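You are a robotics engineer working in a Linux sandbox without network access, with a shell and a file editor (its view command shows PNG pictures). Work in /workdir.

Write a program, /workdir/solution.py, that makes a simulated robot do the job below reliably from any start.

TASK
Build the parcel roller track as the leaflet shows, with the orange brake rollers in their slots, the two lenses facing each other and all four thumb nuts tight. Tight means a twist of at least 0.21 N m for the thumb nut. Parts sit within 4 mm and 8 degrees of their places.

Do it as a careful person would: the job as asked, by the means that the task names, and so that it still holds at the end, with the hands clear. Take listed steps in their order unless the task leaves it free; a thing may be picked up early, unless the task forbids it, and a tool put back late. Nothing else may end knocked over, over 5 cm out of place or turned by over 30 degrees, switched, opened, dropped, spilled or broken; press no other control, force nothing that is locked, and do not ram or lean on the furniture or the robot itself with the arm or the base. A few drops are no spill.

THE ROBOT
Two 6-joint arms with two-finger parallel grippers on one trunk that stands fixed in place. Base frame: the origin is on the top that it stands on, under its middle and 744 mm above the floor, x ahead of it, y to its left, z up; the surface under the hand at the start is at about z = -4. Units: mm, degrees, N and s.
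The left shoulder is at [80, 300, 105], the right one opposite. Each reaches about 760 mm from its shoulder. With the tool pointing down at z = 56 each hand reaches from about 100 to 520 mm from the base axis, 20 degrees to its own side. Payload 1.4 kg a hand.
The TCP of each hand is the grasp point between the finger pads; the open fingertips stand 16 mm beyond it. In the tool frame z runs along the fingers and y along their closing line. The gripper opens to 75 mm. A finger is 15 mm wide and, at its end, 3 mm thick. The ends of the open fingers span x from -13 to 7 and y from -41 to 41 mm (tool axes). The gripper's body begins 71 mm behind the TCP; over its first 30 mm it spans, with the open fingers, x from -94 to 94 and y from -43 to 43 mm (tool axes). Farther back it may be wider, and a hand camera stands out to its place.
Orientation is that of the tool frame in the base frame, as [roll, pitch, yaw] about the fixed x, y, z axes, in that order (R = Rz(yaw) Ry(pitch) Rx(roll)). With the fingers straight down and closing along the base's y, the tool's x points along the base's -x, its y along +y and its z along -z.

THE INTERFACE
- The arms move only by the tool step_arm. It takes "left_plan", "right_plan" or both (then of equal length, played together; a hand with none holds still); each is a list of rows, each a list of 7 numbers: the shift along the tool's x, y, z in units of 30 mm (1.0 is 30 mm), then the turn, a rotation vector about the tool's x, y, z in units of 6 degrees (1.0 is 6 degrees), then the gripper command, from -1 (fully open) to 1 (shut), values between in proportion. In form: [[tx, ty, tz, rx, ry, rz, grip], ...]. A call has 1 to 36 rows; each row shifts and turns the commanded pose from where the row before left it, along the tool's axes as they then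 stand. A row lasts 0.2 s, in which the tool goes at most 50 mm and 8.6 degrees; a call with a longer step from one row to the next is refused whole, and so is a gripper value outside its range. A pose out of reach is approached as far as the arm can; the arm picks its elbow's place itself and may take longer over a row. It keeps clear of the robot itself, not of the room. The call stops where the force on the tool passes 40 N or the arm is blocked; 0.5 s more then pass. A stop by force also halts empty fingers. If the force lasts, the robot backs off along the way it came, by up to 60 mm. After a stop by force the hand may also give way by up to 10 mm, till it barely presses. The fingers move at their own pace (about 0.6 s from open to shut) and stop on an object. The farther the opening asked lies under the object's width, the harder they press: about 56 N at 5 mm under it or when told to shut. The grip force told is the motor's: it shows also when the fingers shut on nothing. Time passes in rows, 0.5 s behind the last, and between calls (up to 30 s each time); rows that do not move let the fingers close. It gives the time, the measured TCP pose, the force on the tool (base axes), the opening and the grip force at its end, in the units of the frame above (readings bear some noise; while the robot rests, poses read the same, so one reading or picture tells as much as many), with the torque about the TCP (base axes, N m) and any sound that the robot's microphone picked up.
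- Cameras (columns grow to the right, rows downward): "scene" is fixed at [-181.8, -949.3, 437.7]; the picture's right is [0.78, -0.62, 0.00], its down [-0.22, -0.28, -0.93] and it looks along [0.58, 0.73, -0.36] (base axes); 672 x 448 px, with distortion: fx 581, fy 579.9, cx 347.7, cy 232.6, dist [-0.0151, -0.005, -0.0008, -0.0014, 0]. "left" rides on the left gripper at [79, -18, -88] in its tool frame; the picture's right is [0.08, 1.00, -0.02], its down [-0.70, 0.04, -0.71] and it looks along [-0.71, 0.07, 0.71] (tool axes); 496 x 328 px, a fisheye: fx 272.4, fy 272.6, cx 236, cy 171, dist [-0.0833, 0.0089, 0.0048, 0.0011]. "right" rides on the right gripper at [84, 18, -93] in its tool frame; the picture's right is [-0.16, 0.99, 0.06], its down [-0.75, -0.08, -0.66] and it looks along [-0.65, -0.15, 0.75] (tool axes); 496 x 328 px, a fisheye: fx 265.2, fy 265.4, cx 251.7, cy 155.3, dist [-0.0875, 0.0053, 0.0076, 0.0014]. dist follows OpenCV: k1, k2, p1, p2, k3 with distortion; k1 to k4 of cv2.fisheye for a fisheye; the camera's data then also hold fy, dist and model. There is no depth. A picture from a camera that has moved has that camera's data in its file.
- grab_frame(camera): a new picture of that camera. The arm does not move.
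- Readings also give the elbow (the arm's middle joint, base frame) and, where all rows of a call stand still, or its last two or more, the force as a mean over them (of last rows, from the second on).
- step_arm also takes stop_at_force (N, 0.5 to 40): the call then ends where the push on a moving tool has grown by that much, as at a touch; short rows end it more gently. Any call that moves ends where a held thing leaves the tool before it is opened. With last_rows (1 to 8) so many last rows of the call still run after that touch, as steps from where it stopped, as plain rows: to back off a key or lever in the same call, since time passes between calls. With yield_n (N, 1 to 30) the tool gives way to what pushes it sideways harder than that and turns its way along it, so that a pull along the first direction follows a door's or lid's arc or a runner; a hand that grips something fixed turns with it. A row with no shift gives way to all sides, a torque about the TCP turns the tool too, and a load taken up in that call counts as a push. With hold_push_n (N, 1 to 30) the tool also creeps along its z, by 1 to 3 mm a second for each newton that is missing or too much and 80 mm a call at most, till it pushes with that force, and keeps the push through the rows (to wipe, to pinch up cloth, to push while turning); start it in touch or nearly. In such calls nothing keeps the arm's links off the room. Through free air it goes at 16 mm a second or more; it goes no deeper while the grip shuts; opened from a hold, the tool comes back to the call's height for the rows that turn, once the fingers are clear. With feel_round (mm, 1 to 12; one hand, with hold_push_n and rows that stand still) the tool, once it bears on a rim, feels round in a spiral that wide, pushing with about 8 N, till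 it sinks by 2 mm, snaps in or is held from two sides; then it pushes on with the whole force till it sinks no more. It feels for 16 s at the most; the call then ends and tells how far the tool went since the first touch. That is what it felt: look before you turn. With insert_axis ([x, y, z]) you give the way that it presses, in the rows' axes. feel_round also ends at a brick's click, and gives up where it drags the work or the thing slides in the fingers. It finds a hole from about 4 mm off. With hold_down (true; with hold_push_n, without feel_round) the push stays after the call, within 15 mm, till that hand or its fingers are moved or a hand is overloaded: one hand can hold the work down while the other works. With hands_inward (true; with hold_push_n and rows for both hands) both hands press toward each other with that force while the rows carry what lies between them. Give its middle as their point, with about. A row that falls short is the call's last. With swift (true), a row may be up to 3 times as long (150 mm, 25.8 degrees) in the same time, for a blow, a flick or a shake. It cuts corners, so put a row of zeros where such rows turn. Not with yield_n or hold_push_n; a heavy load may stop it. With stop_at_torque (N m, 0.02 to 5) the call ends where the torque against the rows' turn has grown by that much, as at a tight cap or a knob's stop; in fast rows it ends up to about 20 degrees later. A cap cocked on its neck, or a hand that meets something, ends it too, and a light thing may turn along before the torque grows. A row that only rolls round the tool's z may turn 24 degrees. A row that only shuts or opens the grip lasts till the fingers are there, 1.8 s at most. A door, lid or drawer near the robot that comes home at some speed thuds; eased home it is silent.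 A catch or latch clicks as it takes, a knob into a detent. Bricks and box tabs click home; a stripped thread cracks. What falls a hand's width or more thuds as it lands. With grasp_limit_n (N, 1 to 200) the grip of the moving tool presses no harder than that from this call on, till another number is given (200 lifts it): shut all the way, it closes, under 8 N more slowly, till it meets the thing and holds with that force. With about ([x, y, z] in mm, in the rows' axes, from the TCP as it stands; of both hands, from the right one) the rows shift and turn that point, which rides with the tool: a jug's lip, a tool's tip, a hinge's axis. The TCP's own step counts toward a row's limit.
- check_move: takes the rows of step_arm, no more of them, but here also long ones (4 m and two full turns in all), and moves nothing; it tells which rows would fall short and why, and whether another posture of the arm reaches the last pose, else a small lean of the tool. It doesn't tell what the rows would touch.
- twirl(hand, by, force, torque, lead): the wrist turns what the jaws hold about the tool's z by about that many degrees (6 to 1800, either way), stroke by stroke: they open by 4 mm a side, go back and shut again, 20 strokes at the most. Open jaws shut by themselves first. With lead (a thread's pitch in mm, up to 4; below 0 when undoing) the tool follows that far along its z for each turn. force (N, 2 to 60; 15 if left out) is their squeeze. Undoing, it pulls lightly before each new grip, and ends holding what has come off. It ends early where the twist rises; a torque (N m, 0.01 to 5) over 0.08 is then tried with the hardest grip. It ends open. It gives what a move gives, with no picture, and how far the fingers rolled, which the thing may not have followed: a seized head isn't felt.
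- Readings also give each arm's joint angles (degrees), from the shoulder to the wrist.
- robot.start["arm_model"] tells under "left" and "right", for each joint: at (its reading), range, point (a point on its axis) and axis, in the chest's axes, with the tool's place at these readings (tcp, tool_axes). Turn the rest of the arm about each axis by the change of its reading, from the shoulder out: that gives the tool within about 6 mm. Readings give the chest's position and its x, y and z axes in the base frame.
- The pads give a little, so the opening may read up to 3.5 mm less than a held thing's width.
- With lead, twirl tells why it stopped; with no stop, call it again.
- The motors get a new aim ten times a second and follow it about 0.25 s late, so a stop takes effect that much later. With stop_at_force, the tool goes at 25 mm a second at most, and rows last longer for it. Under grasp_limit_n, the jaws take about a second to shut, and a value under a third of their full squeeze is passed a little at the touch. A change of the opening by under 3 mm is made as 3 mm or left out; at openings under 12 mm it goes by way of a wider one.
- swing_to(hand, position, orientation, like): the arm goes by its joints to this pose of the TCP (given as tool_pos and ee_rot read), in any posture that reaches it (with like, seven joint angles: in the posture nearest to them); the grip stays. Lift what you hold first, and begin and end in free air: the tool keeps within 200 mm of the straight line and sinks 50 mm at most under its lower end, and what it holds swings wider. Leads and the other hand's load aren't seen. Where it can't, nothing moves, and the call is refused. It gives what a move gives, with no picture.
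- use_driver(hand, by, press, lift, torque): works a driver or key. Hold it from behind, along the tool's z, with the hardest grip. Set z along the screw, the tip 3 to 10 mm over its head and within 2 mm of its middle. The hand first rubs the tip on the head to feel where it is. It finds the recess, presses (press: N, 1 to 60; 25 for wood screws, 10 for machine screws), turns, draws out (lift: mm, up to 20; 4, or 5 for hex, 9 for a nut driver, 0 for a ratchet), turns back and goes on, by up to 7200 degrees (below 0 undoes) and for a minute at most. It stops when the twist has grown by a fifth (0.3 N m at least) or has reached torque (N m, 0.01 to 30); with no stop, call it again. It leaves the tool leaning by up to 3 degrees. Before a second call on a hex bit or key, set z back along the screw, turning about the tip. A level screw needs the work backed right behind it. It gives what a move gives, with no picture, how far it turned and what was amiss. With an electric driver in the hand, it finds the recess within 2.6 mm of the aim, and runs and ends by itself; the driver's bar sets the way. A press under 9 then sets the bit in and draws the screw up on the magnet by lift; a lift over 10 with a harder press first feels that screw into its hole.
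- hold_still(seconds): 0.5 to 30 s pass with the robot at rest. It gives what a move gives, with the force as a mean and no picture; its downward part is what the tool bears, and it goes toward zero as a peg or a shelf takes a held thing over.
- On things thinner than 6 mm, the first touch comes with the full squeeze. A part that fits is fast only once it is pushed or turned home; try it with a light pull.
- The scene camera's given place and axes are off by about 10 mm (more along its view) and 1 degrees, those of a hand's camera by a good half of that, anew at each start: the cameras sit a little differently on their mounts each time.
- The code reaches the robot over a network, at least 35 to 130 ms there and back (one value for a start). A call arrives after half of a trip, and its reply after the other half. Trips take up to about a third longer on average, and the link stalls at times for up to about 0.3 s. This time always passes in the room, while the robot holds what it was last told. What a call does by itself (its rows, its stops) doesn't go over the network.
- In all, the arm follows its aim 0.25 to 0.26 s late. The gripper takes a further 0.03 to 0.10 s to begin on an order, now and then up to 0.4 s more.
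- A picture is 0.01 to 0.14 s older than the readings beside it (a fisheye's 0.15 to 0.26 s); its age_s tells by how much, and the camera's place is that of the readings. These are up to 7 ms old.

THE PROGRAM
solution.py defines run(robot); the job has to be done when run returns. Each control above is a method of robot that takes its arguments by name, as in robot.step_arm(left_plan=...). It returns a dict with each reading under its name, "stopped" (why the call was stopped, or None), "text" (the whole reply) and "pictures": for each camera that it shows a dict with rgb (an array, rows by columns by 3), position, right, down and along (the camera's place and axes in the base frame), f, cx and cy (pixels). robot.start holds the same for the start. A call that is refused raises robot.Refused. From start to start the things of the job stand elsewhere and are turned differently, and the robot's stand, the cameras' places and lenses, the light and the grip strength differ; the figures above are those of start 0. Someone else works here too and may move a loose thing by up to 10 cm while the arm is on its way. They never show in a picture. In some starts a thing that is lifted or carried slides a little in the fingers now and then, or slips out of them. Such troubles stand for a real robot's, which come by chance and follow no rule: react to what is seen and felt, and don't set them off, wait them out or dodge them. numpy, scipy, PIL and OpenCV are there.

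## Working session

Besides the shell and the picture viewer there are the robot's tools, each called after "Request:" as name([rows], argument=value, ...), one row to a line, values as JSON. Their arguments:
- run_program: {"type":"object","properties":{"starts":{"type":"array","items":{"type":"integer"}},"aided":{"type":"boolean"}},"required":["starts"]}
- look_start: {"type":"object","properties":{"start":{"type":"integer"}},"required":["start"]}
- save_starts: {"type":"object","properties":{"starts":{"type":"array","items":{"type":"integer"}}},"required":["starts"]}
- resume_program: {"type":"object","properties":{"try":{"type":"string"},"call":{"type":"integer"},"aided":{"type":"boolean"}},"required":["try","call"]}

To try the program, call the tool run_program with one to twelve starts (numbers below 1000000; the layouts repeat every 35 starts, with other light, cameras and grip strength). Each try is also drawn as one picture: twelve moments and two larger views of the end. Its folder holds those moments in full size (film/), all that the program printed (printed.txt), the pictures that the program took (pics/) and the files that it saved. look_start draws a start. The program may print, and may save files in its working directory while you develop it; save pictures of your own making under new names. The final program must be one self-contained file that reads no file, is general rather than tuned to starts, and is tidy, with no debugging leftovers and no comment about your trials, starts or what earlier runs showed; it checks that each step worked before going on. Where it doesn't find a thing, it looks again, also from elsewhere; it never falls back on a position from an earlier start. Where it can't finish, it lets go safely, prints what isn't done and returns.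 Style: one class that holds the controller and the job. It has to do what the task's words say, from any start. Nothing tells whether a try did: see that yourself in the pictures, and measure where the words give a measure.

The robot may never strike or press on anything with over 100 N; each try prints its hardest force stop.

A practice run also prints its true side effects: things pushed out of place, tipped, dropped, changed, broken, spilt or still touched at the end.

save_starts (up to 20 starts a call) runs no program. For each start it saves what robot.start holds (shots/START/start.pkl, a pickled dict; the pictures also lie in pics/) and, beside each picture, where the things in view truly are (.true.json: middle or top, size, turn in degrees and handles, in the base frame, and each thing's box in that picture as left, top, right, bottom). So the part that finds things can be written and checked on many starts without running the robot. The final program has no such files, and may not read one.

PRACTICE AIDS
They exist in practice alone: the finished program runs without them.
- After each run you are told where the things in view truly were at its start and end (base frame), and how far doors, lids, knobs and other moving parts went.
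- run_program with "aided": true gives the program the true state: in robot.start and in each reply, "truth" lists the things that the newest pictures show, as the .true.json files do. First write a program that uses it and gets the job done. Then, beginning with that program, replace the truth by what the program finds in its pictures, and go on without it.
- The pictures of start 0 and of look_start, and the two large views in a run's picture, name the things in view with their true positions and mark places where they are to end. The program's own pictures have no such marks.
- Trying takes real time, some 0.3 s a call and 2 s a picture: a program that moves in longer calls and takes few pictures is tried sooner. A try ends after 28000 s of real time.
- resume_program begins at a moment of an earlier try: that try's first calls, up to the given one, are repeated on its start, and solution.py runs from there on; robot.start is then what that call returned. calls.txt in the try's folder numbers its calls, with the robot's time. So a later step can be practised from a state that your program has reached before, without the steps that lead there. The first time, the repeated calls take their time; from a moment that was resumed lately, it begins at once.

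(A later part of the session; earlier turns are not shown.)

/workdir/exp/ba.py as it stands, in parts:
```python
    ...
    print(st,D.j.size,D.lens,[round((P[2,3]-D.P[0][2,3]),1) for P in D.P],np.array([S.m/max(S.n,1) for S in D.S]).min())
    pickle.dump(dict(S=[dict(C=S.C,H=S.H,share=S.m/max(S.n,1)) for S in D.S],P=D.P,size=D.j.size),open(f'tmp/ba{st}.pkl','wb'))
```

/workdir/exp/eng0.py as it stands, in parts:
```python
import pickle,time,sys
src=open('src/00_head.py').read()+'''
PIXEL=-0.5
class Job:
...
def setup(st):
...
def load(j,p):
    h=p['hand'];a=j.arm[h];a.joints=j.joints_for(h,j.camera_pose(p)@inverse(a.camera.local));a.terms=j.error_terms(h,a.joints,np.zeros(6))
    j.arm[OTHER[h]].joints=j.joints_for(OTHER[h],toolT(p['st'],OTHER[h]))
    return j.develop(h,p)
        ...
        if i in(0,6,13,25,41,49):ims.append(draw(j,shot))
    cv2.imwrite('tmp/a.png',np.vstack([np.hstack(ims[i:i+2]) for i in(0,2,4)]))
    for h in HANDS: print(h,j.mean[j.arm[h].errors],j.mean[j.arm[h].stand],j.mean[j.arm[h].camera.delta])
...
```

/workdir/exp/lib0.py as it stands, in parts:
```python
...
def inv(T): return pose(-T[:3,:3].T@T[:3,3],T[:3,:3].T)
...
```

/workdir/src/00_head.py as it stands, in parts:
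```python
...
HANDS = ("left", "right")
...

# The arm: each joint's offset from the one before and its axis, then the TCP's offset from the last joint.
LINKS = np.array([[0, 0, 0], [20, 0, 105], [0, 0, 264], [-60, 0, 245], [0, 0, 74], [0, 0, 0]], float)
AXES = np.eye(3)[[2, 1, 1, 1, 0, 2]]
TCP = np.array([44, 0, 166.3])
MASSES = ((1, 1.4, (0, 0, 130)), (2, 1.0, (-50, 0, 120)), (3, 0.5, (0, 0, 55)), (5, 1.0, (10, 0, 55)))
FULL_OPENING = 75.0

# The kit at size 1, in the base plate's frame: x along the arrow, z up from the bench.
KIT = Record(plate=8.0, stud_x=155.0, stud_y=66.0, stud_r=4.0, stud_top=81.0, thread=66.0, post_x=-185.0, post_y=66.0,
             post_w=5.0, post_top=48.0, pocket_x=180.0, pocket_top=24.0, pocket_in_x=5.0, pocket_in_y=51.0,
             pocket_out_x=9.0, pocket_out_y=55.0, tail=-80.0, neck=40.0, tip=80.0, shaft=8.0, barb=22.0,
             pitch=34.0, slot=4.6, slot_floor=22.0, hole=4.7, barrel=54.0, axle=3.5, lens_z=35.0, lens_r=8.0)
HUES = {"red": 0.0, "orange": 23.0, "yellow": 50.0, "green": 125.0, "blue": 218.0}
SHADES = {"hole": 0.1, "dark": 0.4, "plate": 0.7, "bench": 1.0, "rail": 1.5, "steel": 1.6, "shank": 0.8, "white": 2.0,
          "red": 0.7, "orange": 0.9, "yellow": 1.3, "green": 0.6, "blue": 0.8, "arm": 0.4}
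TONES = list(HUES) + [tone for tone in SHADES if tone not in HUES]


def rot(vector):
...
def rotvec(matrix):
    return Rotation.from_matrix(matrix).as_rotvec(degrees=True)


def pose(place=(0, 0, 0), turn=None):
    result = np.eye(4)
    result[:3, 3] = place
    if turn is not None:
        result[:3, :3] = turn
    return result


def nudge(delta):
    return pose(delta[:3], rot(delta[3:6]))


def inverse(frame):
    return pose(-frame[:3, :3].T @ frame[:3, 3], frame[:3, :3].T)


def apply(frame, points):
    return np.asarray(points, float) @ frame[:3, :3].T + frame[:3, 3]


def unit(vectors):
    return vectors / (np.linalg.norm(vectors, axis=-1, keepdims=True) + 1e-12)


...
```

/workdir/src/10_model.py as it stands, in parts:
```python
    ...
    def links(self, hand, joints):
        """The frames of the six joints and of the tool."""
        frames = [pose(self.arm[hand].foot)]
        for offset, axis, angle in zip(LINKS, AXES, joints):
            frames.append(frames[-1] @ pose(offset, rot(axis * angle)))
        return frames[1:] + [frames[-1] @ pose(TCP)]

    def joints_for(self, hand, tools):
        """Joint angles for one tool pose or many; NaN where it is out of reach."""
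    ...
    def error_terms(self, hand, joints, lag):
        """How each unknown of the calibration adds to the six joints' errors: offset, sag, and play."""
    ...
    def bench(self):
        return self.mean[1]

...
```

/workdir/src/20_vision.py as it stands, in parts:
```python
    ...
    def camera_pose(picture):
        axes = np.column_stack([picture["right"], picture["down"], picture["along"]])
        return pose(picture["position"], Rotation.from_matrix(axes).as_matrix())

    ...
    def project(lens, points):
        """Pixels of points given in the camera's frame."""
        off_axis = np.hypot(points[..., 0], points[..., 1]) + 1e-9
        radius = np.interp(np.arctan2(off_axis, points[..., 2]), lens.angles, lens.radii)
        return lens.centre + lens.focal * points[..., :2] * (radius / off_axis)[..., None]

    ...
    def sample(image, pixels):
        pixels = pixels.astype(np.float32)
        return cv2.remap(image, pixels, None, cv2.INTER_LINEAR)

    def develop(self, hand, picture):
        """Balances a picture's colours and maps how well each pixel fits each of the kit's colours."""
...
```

```bash
cd /workdir; python3 - <<'E'
import re
s=open('src/00_head.py').read()
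a=s.index('KIT = Record(');b=s.index('HUES =')
s=s[:a]+'''KIT = Record(plate=12.5, stud_x=156.0, stud_y=69.0, stud_r=3.8, stud_top=81.0, thread=67.0, post_x=-185.0, post_y=69.0,
             post_w=5.0, post_top=62.0, pocket_x=185.0, pocket_top=32.0, pocket_in_x=5.0, pocket_in_y=51.0,
             pocket_out_x=9.0, pocket_out_y=55.0, tail=-80.0, neck=40.0, tip=80.0, shaft=7.4, barb=22.0,
             pitch=36.0, slot=5.0, slot_floor=20.3, hole=4.3, barrel=57.5, axle=3.2, lens_z=37.0, lens_r=8.4)
'''+s[b:]
open('src/00_head.py','w').write(s)
E
sed -i 's/^PIXEL=-0.5/PIXEL=0.0/' exp/eng0.py; time python3 exp/ba.py
```

```text
0 0.827 {'base': 0.76, 'rail': 0.87, 'bar': 0.68, 'roller': 0.84, 'brake': 0.64, 'stop': 0.88, 'reflector': 0.81, 'sensor': 0.8}
1 0.777 {'base': 0.77, 'rail': 0.87, 'bar': 0.68, 'roller': 0.84, 'brake': 0.65, 'stop': 0.88, 'reflector': 0.82, 'sensor': 0.8}
2 0.675 {'base': 0.75, 'rail': 0.85, 'bar': 0.67, 'roller': 0.82, 'brake': 0.63, 'stop': 0.86, 'reflector': 0.82, 'sensor': 0.78}
3 0.58 {'base': 0.69, 'rail': 0.8, 'bar': 0.65, 'roller': 0.78, 'brake': 0.6, 'stop': 0.83, 'reflector': 0.8, 'sensor': 0.75}
4 0.52 {'base': 0.64, 'rail': 0.76, 'bar': 0.64, 'roller': 0.75, 'brake': 0.58, 'stop': 0.8, 'reflector': 0.79, 'sensor': 0.73}
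5 0.473 {'base': 0.6, 'rail': 0.73, 'bar': 0.63, 'roller': 0.71, 'brake': 0.56, 'stop': 0.77, 'reflector': 0.77, 'sensor': 0.72}
{'plate': 13.76, 'stud_x': 155.64, 'stud_y': 68.87, 'stud_r': 3.48, 'stud_top': 82.72, 'thread': 67.93, 'post_x': -184.44, 'post_y': 68.9, 'post_w': 4.96, 'post_top': 63.33, 'pocket_x': 185.67, 'pocket_top': 32.2, 'pocket_in_x': 5.45, 'pocket_in_y': 51.79, 'pocket_out_x': 7.61, 'pocket_out_y': 54.39, 'tail': -79.91, 'neck': 39.49, 'tip': 80.82, 'shaft': 7.41, 'barb': 21.71, 'pitch': 35.95, 'slot': 5.17, 'slot_floor': 20.36, 'hole': 4.2, 'barrel': 57.36, 'axle': 2.91, 'lens_z': 36.85, 'lens_r': 8.4}
6 0.463 {'base': 0.6, 'rail': 0.73, 'bar': 0.62, 'roller': 0.71, 'brake': 0.56, 'stop': 0.77, 'reflector': 0.78, 'sensor': 0.72}
7 0.416 {'base': 0.56, 'rail': 0.7, 'bar': 0.61, 'roller': 0.67, 'brake': 0.53, 'stop': 0.73, 'reflector': 0.76, 'sensor': 0.69}
8 0.405 {'base': 0.57, 'rail': 0.7, 'bar': 0.61, 'roller': 0.67, 'brake': 0.54, 'stop': 0.74, 'reflector': 0.76, 'sensor': 0.7}
9 0.376 {'base': 0.55, 'rail': 0.68, 'bar': 0.6, 'roller': 0.64, 'brake': 0.52, 'stop': 0.71, 'reflector': 0.75, 'sensor': 0.69}
10 0.372 {'base': 0.55, 'rail': 0.68, 'bar': 0.6, 'roller': 0.65, 'brake': 0.53, 'stop': 0.72, 'reflector': 0.75, 'sensor': 0.69}
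{'plate': 13.2, 'stud_x': 156.2, 'stud_y': 69.11, 'stud_r': 3.78, 'stud_top': 81.63, 'thread': 67.49, 'post_x': -185.26, 'post_y': 69.1, 'post_w': 4.99, 'post_top': 62.7, 'pocket_x': 186.19, 'pocket_top': 31.41, 'pocket_in_x': 5.75, 'pocket_in_y': 51.98, 'pocket_out_x': 8.81, 'pocket_out_y': 54.54, 'tail': -80.37, 'neck': 39.49, 'tip': 80.95, 'shaft': 7.43, 'barb': 21.8, 'pitch': 36.02, 'slot': 5.54, 'slot_floor': 20.18, 'hole': 4.24, 'barrel': 57.39, 'axle': 3.16, 'lens_z': 36.76, 'lens_r': 8.41}
11 0.9998684152975325 {'left': array([0.96, 0.4 , 0.12]), 'right': array([ 1.51,  0.11, -0.13])} [np.float64(0.0), np.float64(0.0), np.float64(-0.0), np.float64(0.0), np.float64(-0.0), np.float64(20.3), np.float64(20.0), np.float64(20.6), np.float64(20.2), np.float64(20.4), np.float64(20.3), np.float64(20.3), np.float64(20.1), np.float64(5.6), np.float64(0.0), np.float64(-0.0)] 0.15194716613704648
12 1.0118207026852744 {'left': array([ 0.69,  0.36, -0.05]), 'right': array([ 1.01, -0.01, -0.51])} [np.float64(0.0), np.float64(0.0), np.float64(-0.0), np.float64(0.0), np.float64(0.0), np.float64(20.7), np.float64(21.4), np.float64(21.2), np.float64(21.0), np.float64(20.8), np.float64(21.0), np.float64(21.1), np.float64(21.0), np.float64(7.2), np.float64(0.0), np.float64(0.0)] 0.18868079403258417
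19 0.9880505488151765 {'left': array([ 0.96,  0.1 , -0.2 ]), 'right': array([0.64, 0.67, 0.28])} [np.float64(0.0), np.float64(0.0), np.float64(-0.0), np.float64(0.0), np.float64(-0.0), np.float64(19.3), np.float64(19.7), np.float64(20.2), np.float64(20.1), np.float64(20.1), np.float64(20.1), np.float64(20.1), np.float64(20.0), np.float64(5.3), np.float64(0.0), np.float64(0.0)] 0.12277750938587087
28 0.9941144346069836 {'left': array([0.3 , 0.03, 0.19]), 'right': array([1.18, 0.4 , 0.03])} [np.float64(0.0), np.float64(0.0), np.float64(0.0), np.float64(0.0), np.float64(0.0), np.float64(20.2), np.float64(19.8), np.float64(20.7), np.float64(20.4), np.float64(20.5), np.float64(20.4), np.float64(20.3), np.float64(20.3), np.float64(5.5), np.float64(0.0), np.float64(0.0)] 0.48841955086988953
real	5m15.704s
user	7m56.888s
sys	0m3.467s
```

View /workdir/tmp/a28.png

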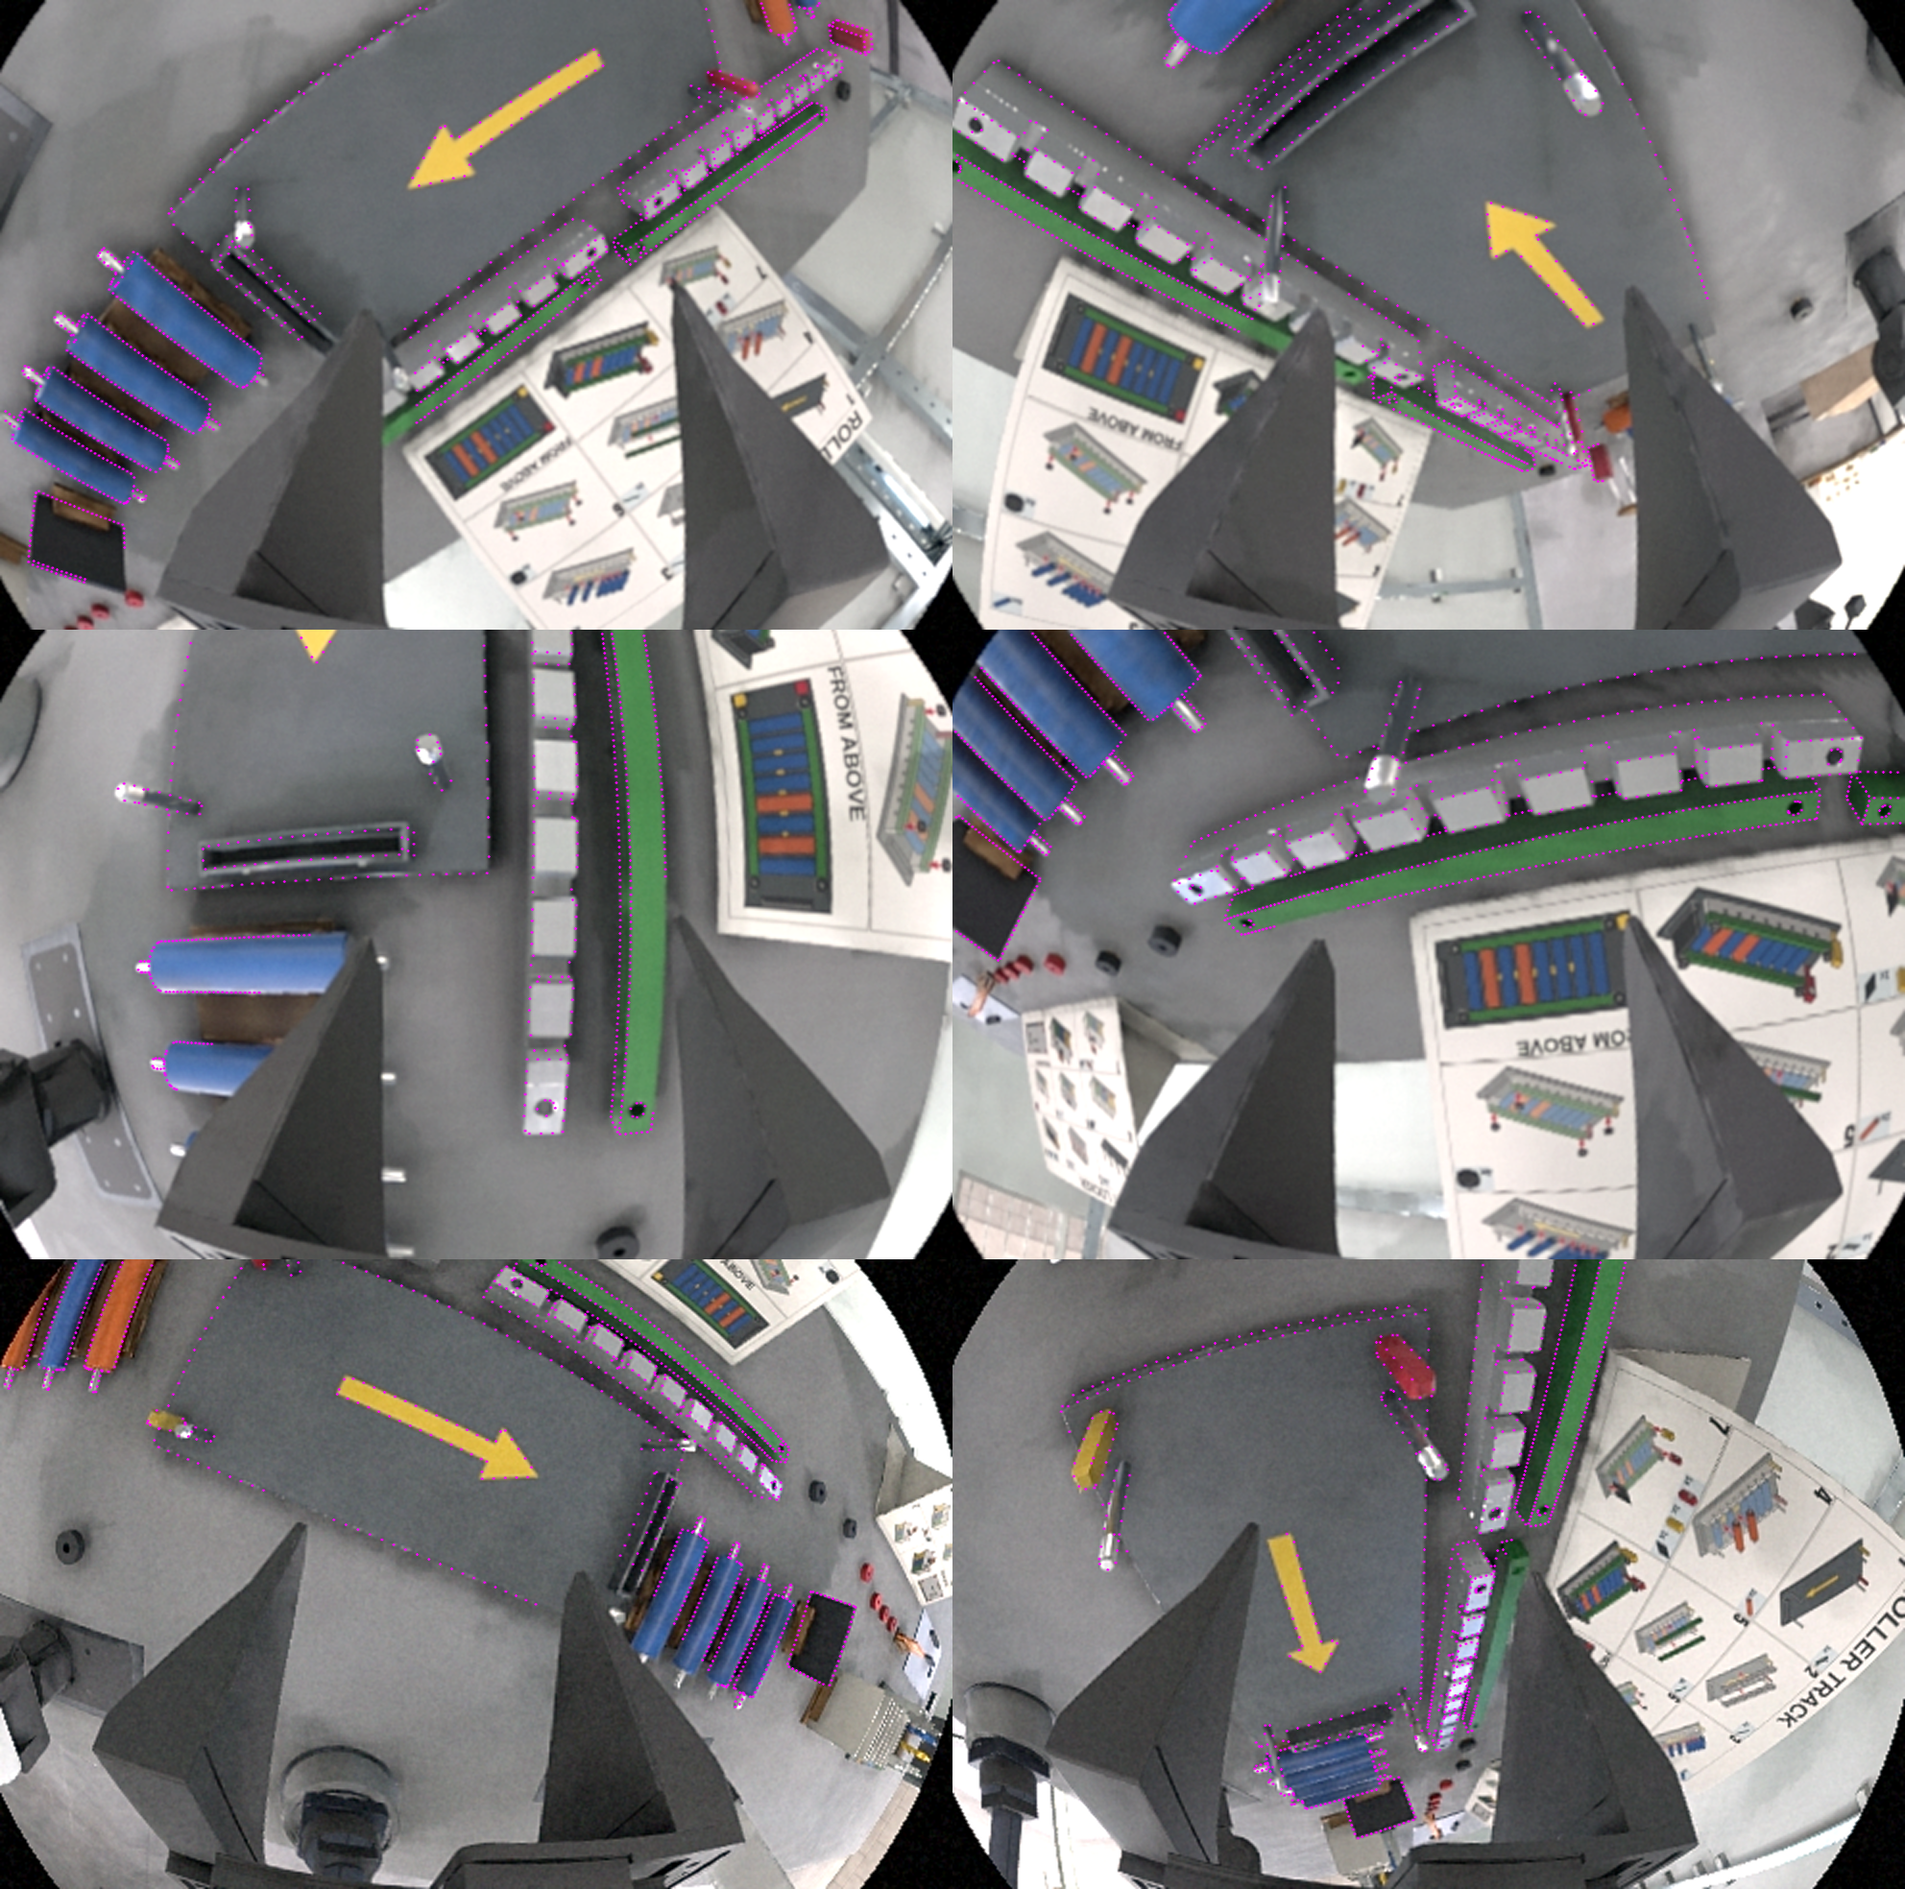

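```bash
cd /workdir; cat > exp/sweep.py <<'E'
from eng0 import *
SH=[]
for st in (28,12):
    j,d=setup(st);B=pickle.load(open(f'tmp/ba{st}.pkl','rb'))
    for p,S in zip(d['pics'],B['S']):
        if S['share']>.6:
            sh=j.develop(p['hand'],p);sh.lens.centre+=[.9,.25];SH.append((st,sh,S['C'],B,[t.kind for t in j.parts]))
def render(kind,o,u,v,nu,nv,z=6,maxd=260,mincos=.3):
    U,V=np.meshgrid((np.arange(nu*z)+.5)/z,(np.arange(nv*z)+.5)/z);P=np.array(o)+U[...,None]*np.array(u)+V[...,None]*np.array(v);n=np.cross(v,u)
    acc=np.zeros(P.shape);W=np.zeros(U.shape)+1e-6
    for st,sh,C,B,kinds in SH:
        for k in [i for i,x in enumerate(kinds) if x==kind]:
            F=inverse(C)@B['P'][k];X=apply(F,P*B['size']);c=X.mean((0,1))
            if np.linalg.norm(c)>maxd or -(F[:3,:3]@n)@unit(c)<mincos: continue
            px=Job.project(sh.lens,X);w=Job.sample(sh.valid,px)*((px[...,1]<165)|((px[...,0]>200)&(px[...,0]<290)&(px[...,1]<260)))
            acc+=Job.sample(sh.rgb,px)*w[...,None];W+=w
    im=(np.clip(acc/W[...,None]/170,0,1)**.8*255).astype(np.uint8)[...,::-1].copy()
    for a in range(0,nu,5):cv2.line(im,(a*z,0),(a*z,4+6*(a%10==0)),(0,255,255))
    for a in range(0,nv,5):cv2.line(im,(0,a*z),(4+6*(a%10==0),a*z),(0,255,255))
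    cv2.putText(im,f'{o} n{int(W.max())}',(12,22),0,.4,(0,255,255));return im
r1=np.hstack([render('base',(165,65,h),(1,0,0),(0,-1,0),40,50) for h in (34,37,40,43,46,49)])
r2=np.hstack([render('rail',(-40,-9,42),(1,0,0),(0,0,-1),80,50),render('rail',(-40,9,42),(-1,0,0),(0,0,-1),80,50),render('rail',(100,25,34),(1,0,0),(0,-1,0),80,50)])
r3=np.hstack([render('base',(-205,-69,90),(1,0,0),(0,0,-1),70,90,mincos=.5),render('base',(-156,89,90),(0,-1,0),(0,0,-1),40,90,mincos=.5),render('base',(156,-89,90),(0,1,0),(0,0,-1),40,90,mincos=.5),render('base',(195,10,90),(0,1,0),(0,0,-1),90,90)])
cv2.imwrite('tmp/a.png',np.vstack([r1,r2,r3]))
E
python3 exp/sweep.py
```

```text
(no output)
```

View /workdir/tmp/a.png

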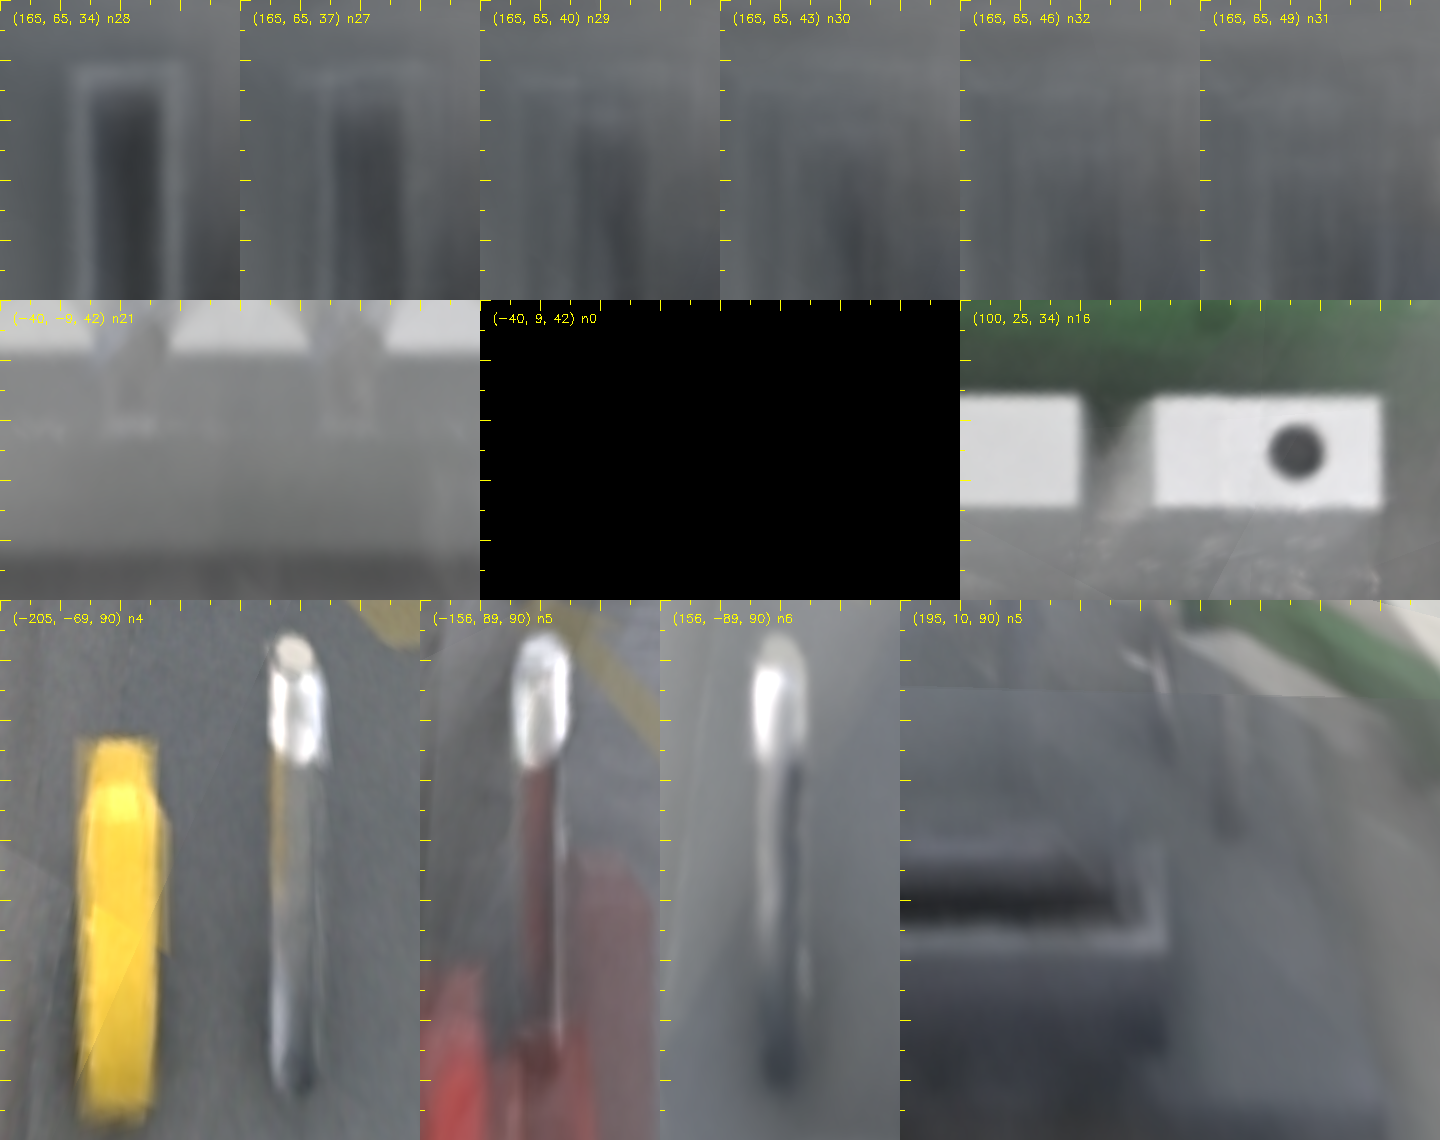

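```bash
cd /workdir; cat > exp/armfit.py <<'E'
from eng0 import *
from scipy.optimize import least_squares
sets=[]
for st in (11,12,19,28):
    j,d=setup(st);B=pickle.load(open(f'tmp/ba{st}.pkl','rb'))
    byt={l['r']['t']:l for l in d['log']}
    for h in HANDS:
        a=j.arm[h];R=[]
        for p,S in zip(d['pics'],B['S']):
            if p['hand']!=h or S['share']<.55: continue
            q=j.joints_for(h,j.camera_pose(p)@inverse(a.camera.local));qc=j.joints_for(h,byt[p['st']['t']]['cmd'][h])
            cov=np.linalg.inv(S['H'])*4+np.diag([.2,.2,.2,.05,.05,.05])**2
            R.append((q,np.diag(j.error_terms(h,q,np.zeros(6))[:,6:12]),np.clip((qc-q)/np.array([.5,1.2,1,1.1,.8,1.1]),-1,1),S['C'],np.linalg.cholesky(np.linalg.inv(cov)).T))
        sets.append((st,h,j,R))
def fit(j,h,R,use,show=False):
    pri=dict(off=[3]*6,cam=[6,6,8,1,1,1],stand=[5,5,5,1,1,1e-3],sag=[1e-3,.5,.5,3,3,3],play=[.5]*6,gain=[.03]*6,sgn=[1e-3]+[.5]*5,sin=[1]*6,cos=[1]*6,sin2=[1]*6,cos2=[1]*6)
    P=np.concatenate([pri[u] for u in use])
    def res(x,raw=False):
        v={k:np.zeros(6) for k in pri};v.update(zip(use,(x*P).reshape(-1,6)));out=[];Q=[]
        for q,sag,lag,C,W in R:
            r=np.radians(q);qq=q+v['off']+v['sag']*sag+v['play']*lag+v['gain']*(q-[0,20,90,70,0,0])+v['sgn']*np.tanh(sag/.05)+v['sin']*np.sin(r)+v['cos']*np.cos(r)+v['sin2']*np.sin(2*r)+v['cos2']*np.cos(2*r)
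            F=pose(j.arm[h].foot)@nudge(v['stand'])@pose(-j.arm[h].foot);M=j.arm[h].camera.local@nudge(v['cam'])
            E=inverse(C)@F@j.links(h,qq)[-1]@M;e=np.r_[E[:3,3],rotvec(E[:3,:3])];out.append(e if raw else W@e)
            if raw:Q.append(j.joints_for(h,inverse(F)@C@inverse(M))-qq)
        return (np.array(out),v,np.array(Q)) if raw else np.r_[np.concatenate(out),x]
    s=least_squares(res,np.zeros(len(P)),max_nfev=6);s=least_squares(res,s.x,loss='soft_l1',f_scale=2,max_nfev=8);return s.cost/len(R),*res(s.x,True)
if __name__=='__main__':
  for use in (['off','cam'],['off','cam','stand'],['off','cam','sag'],['off','cam','play'],['off','cam','sgn'],['off','cam','gain'],['off','cam','sag','play'],['off','cam','sag','play','sgn'],['off','cam','sag','play','sgn','stand']):
    F=[fit(j,h,R,use) for st,h,j,R in sets];print(use,np.array([f[0] for f in F]),np.vstack([f[3] for f in F]).std(0),flush=True)
  print([len(s[3]) for s in sets])
  for k in use: print(k);print(np.array([f[2][k] for f in F]))
E
time python3 exp/armfit.py
```

```text
['off', 'cam'] [39.92 32.17 54.17 37.28 38.35 34.66 23.69 25.88] [1.01 0.71 0.84 0.67 0.75 1.03]
['off', 'cam', 'stand'] [ 8.3  11.02  9.29  8.71  8.74 10.62  8.39 10.35] [0.26 0.31 0.37 0.36 0.25 0.27]
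['off', 'cam', 'sag'] [27.33 29.64 47.93 34.35 34.28 31.7  21.45 23.83] [1.01 0.71 0.79 0.63 0.74 1.03]
['off', 'cam', 'play'] [38.78 28.88 51.64 36.05 34.11 30.87 22.55 23.67] [1.02 0.7  0.83 0.66 0.75 1.02]
['off', 'cam', 'sgn'] [38.62 28.79 53.71 36.77 36.95 31.7  23.38 24.89] [1.01 0.7  0.83 0.65 0.74 1.03]
['off', 'cam', 'gain'] [23.89 24.39 38.33 22.46 28.13 28.43 19.63 22.55] [0.71 0.7  0.78 0.62 0.71 1.01]
['off', 'cam', 'sag', 'play'] [27.12 27.36 46.84 33.31 30.59 27.82 20.39 22.01] [1.01 0.69 0.79 0.62 0.73 1.02]
['off', 'cam', 'sag', 'play', 'sgn'] [27.04 26.36 46.76 33.11 30.53 26.91 19.84 21.41] [1.01 0.69 0.78 0.61 0.73 1.02]
['off', 'cam', 'sag', 'play', 'sgn', 'stand'] [2.82 3.36 2.63 3.68 2.68 3.96 2.94 2.97] [0.16 0.24 0.34 0.31 0.16 0.22]
[35, 31, 40, 37, 42, 31, 43, 34]
off
[[ 0.88  0.58  0.13 -2.18  2.78 -0.57]
 [-0.41  0.29 -0.25  1.28 -1.88  2.28]
 [ 0.16  0.73 -0.16 -3.1   0.93  1.3 ]
 [-0.15  0.07 -0.58 -2.36 -0.58 -0.6 ]
 [-0.43  0.2   0.03 -1.7  -1.2  -0.42]
 [-0.12  0.32  0.03  1.14 -0.57  2.88]
 [ 0.23  0.5  -0.38 -1.24  0.8  -0.24]
 [-0.43  0.42  1.05 -1.62 -1.03 -4.17]]
cam
[[ -3.38  -3.47  -1.51  -0.9    0.49   0.54]
 [  6.68  -0.56  -5.    -0.01   0.16  -0.03]
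 [ -6.85   0.3   -4.19  -0.31  -0.35   0.4 ]
 [  5.     1.74 -12.73   0.68   1.3    0.33]
 [ -2.46  -3.13   5.2   -0.23   0.01   0.19]
 [  4.84   2.34  -5.85  -0.03   0.17   0.17]
 [ -0.17  -0.71  -2.17  -0.06  -0.09  -0.08]
 [ -1.18   5.39   9.69  -0.08   0.8    0.23]]
sag
[[ 0.    0.04 -0.02  0.35  0.75  0.95]
 [ 0.    0.07  0.03  0.45  0.86  0.91]
 [ 0.    0.03 -0.02  0.29  0.6   0.01]
 [-0.    0.05  0.11  0.02  0.03  1.76]
 [ 0.    0.05 -0.07  0.46  0.23  1.56]
 [ 0.    0.05  0.01  0.51  0.27  0.04]
 [ 0.    0.03  0.12  0.12  0.55  0.88]
 [-0.    0.05 -0.07  0.34  0.52  0.86]]
play
[[-0.22 -0.05 -0.02 -0.03 -0.09 -0.09]
 [-0.22 -0.12 -0.05 -0.05 -0.06 -0.07]
 [-0.22 -0.04 -0.04 -0.04 -0.1  -0.13]
 [-0.2  -0.03 -0.04 -0.05 -0.15 -0.12]
 [-0.21 -0.07 -0.04 -0.05 -0.1  -0.11]
 [-0.24 -0.1  -0.03 -0.05 -0.09 -0.08]
 [-0.21 -0.06 -0.02 -0.04 -0.09 -0.12]
 [-0.22 -0.06 -0.06 -0.09 -0.1  -0.07]]
sgn
[[-0.    0.02  0.    0.08  0.01 -0.  ]
 [ 0.    0.01 -0.01  0.07  0.06  0.01]
 [ 0.    0.02 -0.    0.05  0.05  0.01]
 [-0.    0.   -0.02  0.09  0.06 -0.11]
 [ 0.    0.01  0.    0.06  0.06 -0.08]
 [-0.    0.01  0.    0.06  0.1   0.  ]
 [ 0.    0.01 -0.01  0.11  0.06 -0.07]
 [ 0.    0.01  0.03  0.1   0.08  0.03]]
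stand
[[ -6.79   3.7    1.46   0.26  -1.13   0.  ]
 [  7.36  -3.97  -3.7   -0.11  -1.39  -0.  ]
 [-11.64   1.    -0.44   0.02  -1.28   0.  ]
 [ -8.15  -0.65  -2.95  -0.11  -1.03   0.  ]
 [ -6.5   -1.61  -1.83  -0.01  -0.89  -0.  ]
 [  7.53  -1.77  -2.21   0.15  -0.98  -0.  ]
 [ -2.87   0.76   0.86   0.14  -1.08  -0.  ]
 [ -1.9    2.49   2.4   -0.05  -1.09  -0.  ]]
real	1m52.625s
user	1m48.947s
sys	0m0.209s
```

```bash
cd /workdir; df -h . | tail -1; du -sh runs; mkdir -p old; cp -r src old/src0; sed -i "s#'src/#'old/src0/#g" exp/eng0.py
python3 - <<'E'
s=open('src/00_head.py').read()
a=s.index('# The arm: each');b=s.index('HUES =')
s=s[:a]+'''# The arm: each joint's offset from the one before and its axis, then the TCP's offset from the last joint.
LINKS = np.array([[0, 0, 0], [20, 0, 105], [0, 0, 264], [-60, 0, 245], [0, 0, 74], [0, 0, 0]], float)
AXES = np.eye(3)[[2, 1, 1, 1, 0, 2]]
TCP = np.array([44, 0, 166.3])
LIMITS = np.array([[-144, -80, 26, -85, -75, -115], [144, 112, 168, 85.5, 75, 115]])
MASSES = ((1, 1.4, (0, 0, 130)), (2, 1.0, (-50, 0, 120)), (3, 0.5, (0, 0, 55)), (5, 1.0, (10, 0, 55)))
SAG = np.array([0, 0.045, 0.02, 0.42, 0.6, 0.85])  # degrees that a link droops under each N m
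PLAY = np.array([0.22, 0.06, 0.04, 0.05, 0.10, 0.10])  # how far a link trails its motor
FRICTION = np.array([0.5, 1.2, 1.1, 1.1, 0.8, 1.1])  # how far a motor trails its command
SLACK = np.array([0.10, 0.08, 0.08, 0.15, 0.15, 0.20])  # what the calibration leaves unexplained
FULL_OPENING = 75.0

# The kit at size 1, in the base plate's frame: x along the arrow, z up from the bench.
KIT = Record(plate=12.0, stud_x=156.0, stud_y=69.0, stud_r=4.0, stud_top=81.0, thread=66.0, post_x=-185.0, post_y=69.0,
             post_w=5.0, post_top=62.0, pocket_x=186.0, pocket_top=32.0, pocket_in_x=5.8, pocket_in_y=51.8,
             pocket_out_x=8.8, pocket_out_y=54.6, tail=-80.2, neck=39.6, tip=80.8, shaft=7.3, barb=21.7,
             pitch=36.0, slot=4.0, slot_floor=20.0, hole=4.4, barrel=57.3, axle=3.2, lens_z=36.5, lens_r=8.3)
'''+s[b:]
open('src/00_head.py','w').write(s)
E
python3 - <<'E'
import pickle,numpy as np
d=pickle.load(open('/workdir/runs/007_start28/rec.pkl','rb'))
print(d['log'][5]['r']['text'][:1500]);print({k:v for k,v in d['pics'][0].items() if k not in('rgb','st','truth')})
print(d['model']['left']['range'],d['model']['left']['point'])
E
head -5 runs/007_start28/calls.txt | cut -c1-200; ls runs/007_start28 runs/007_start28/pics | head -20
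```

```text
/dev/vda        252G  1.9G   80G   3% /
302M	runs
t: 15.9
left_tool_pos: [311.7, 473.2, 313.1]
left_ee_rot: [-179.8, 43.1, -144.4]
left_ft_force: [0.3, -1.2, -0.7]
left_mean force: [0.3, -0.96, -1.46]
left_torque: [-0.05, 0.07, 0.05]
left_width: 75.0
left_grasp_force: 0.0
left_joint angles: [-34.4, -10.1, 0.0, 76.3, 70.7, 90.6, 0.9]
left_elbow: [37.9, 284.9, 365.0]
right_tool_pos: [231.8, -133.8, 195.9]
right_ee_rot: [152.6, 31.3, -155.9]
right_ft_force: [0.9, 1.1, 2.0]
right_mean force: [0.85, 1.08, 1.89]
right_torque: [-0.06, 0.03, -0.06]
right_width: 75.0
right_grasp_force: 0.0
right_joint angles: [25.7, -26.3, 0.0, 114.8, 59.4, 63.5, 1.6]
right_elbow: [-26.9, -341.9, 342.0]
chest position: [-0.1, -0.2, 105.1]
chest axes: [[1.0, 0.0, 0.0], [0.0, 1.0, 0.0], [0.0, 0.0, 1.0]]
{'position': array([159.7, -67.7, 298.1]), 'right': array([0.629 , 0.6699, 0.3945]), 'down': array([ 0.432 , -0.7231,  0.539 ]), 'along': array([ 0.6463, -0.1687, -0.7442]), 'f': 263.3, 'cx': 245.6, 'cy': 168.5, 'fy': 263.4, 'dist': array([-0.0593,  0.0078,  0.002 ,  0.001 ]), 'model': 'fisheye', 'age_s': 0.193, 'hand': 'right', 'tag': 'base'}
[[-148.0, 173.0], [-88.0, 118.0], [0.0, 0.0], [2.0, 175.0], [-88.0, 88.0], [2.0, 178.0], [-118.0, 118.0]] [[60.0, 300.0, -40.9], [80.0, 299.7, 0.0], [80.0, 299.7, 0.0], [192.2, 298.5, 239.0], [444.3, 295.6, 247.4], [482.8, 295.2, 172.9], [442.9, 295.2, 138.1]]
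1 2.4 s step_arm
2 4.8 s step_arm
3 9.0 s step_arm
4 10.6 s hold_still
5 10.7 s grab_frame
runs/007_start28:
calls.txt
film
film.png
pics
printed.txt
rec.pkl
solution.py

runs/007_start28/pics:
000_left.json
000_left.png
000_right.json
000_right.png
000_scene.json
000_scene.png
006_right.json
006_right.png
010_right.json
010_right.png
```

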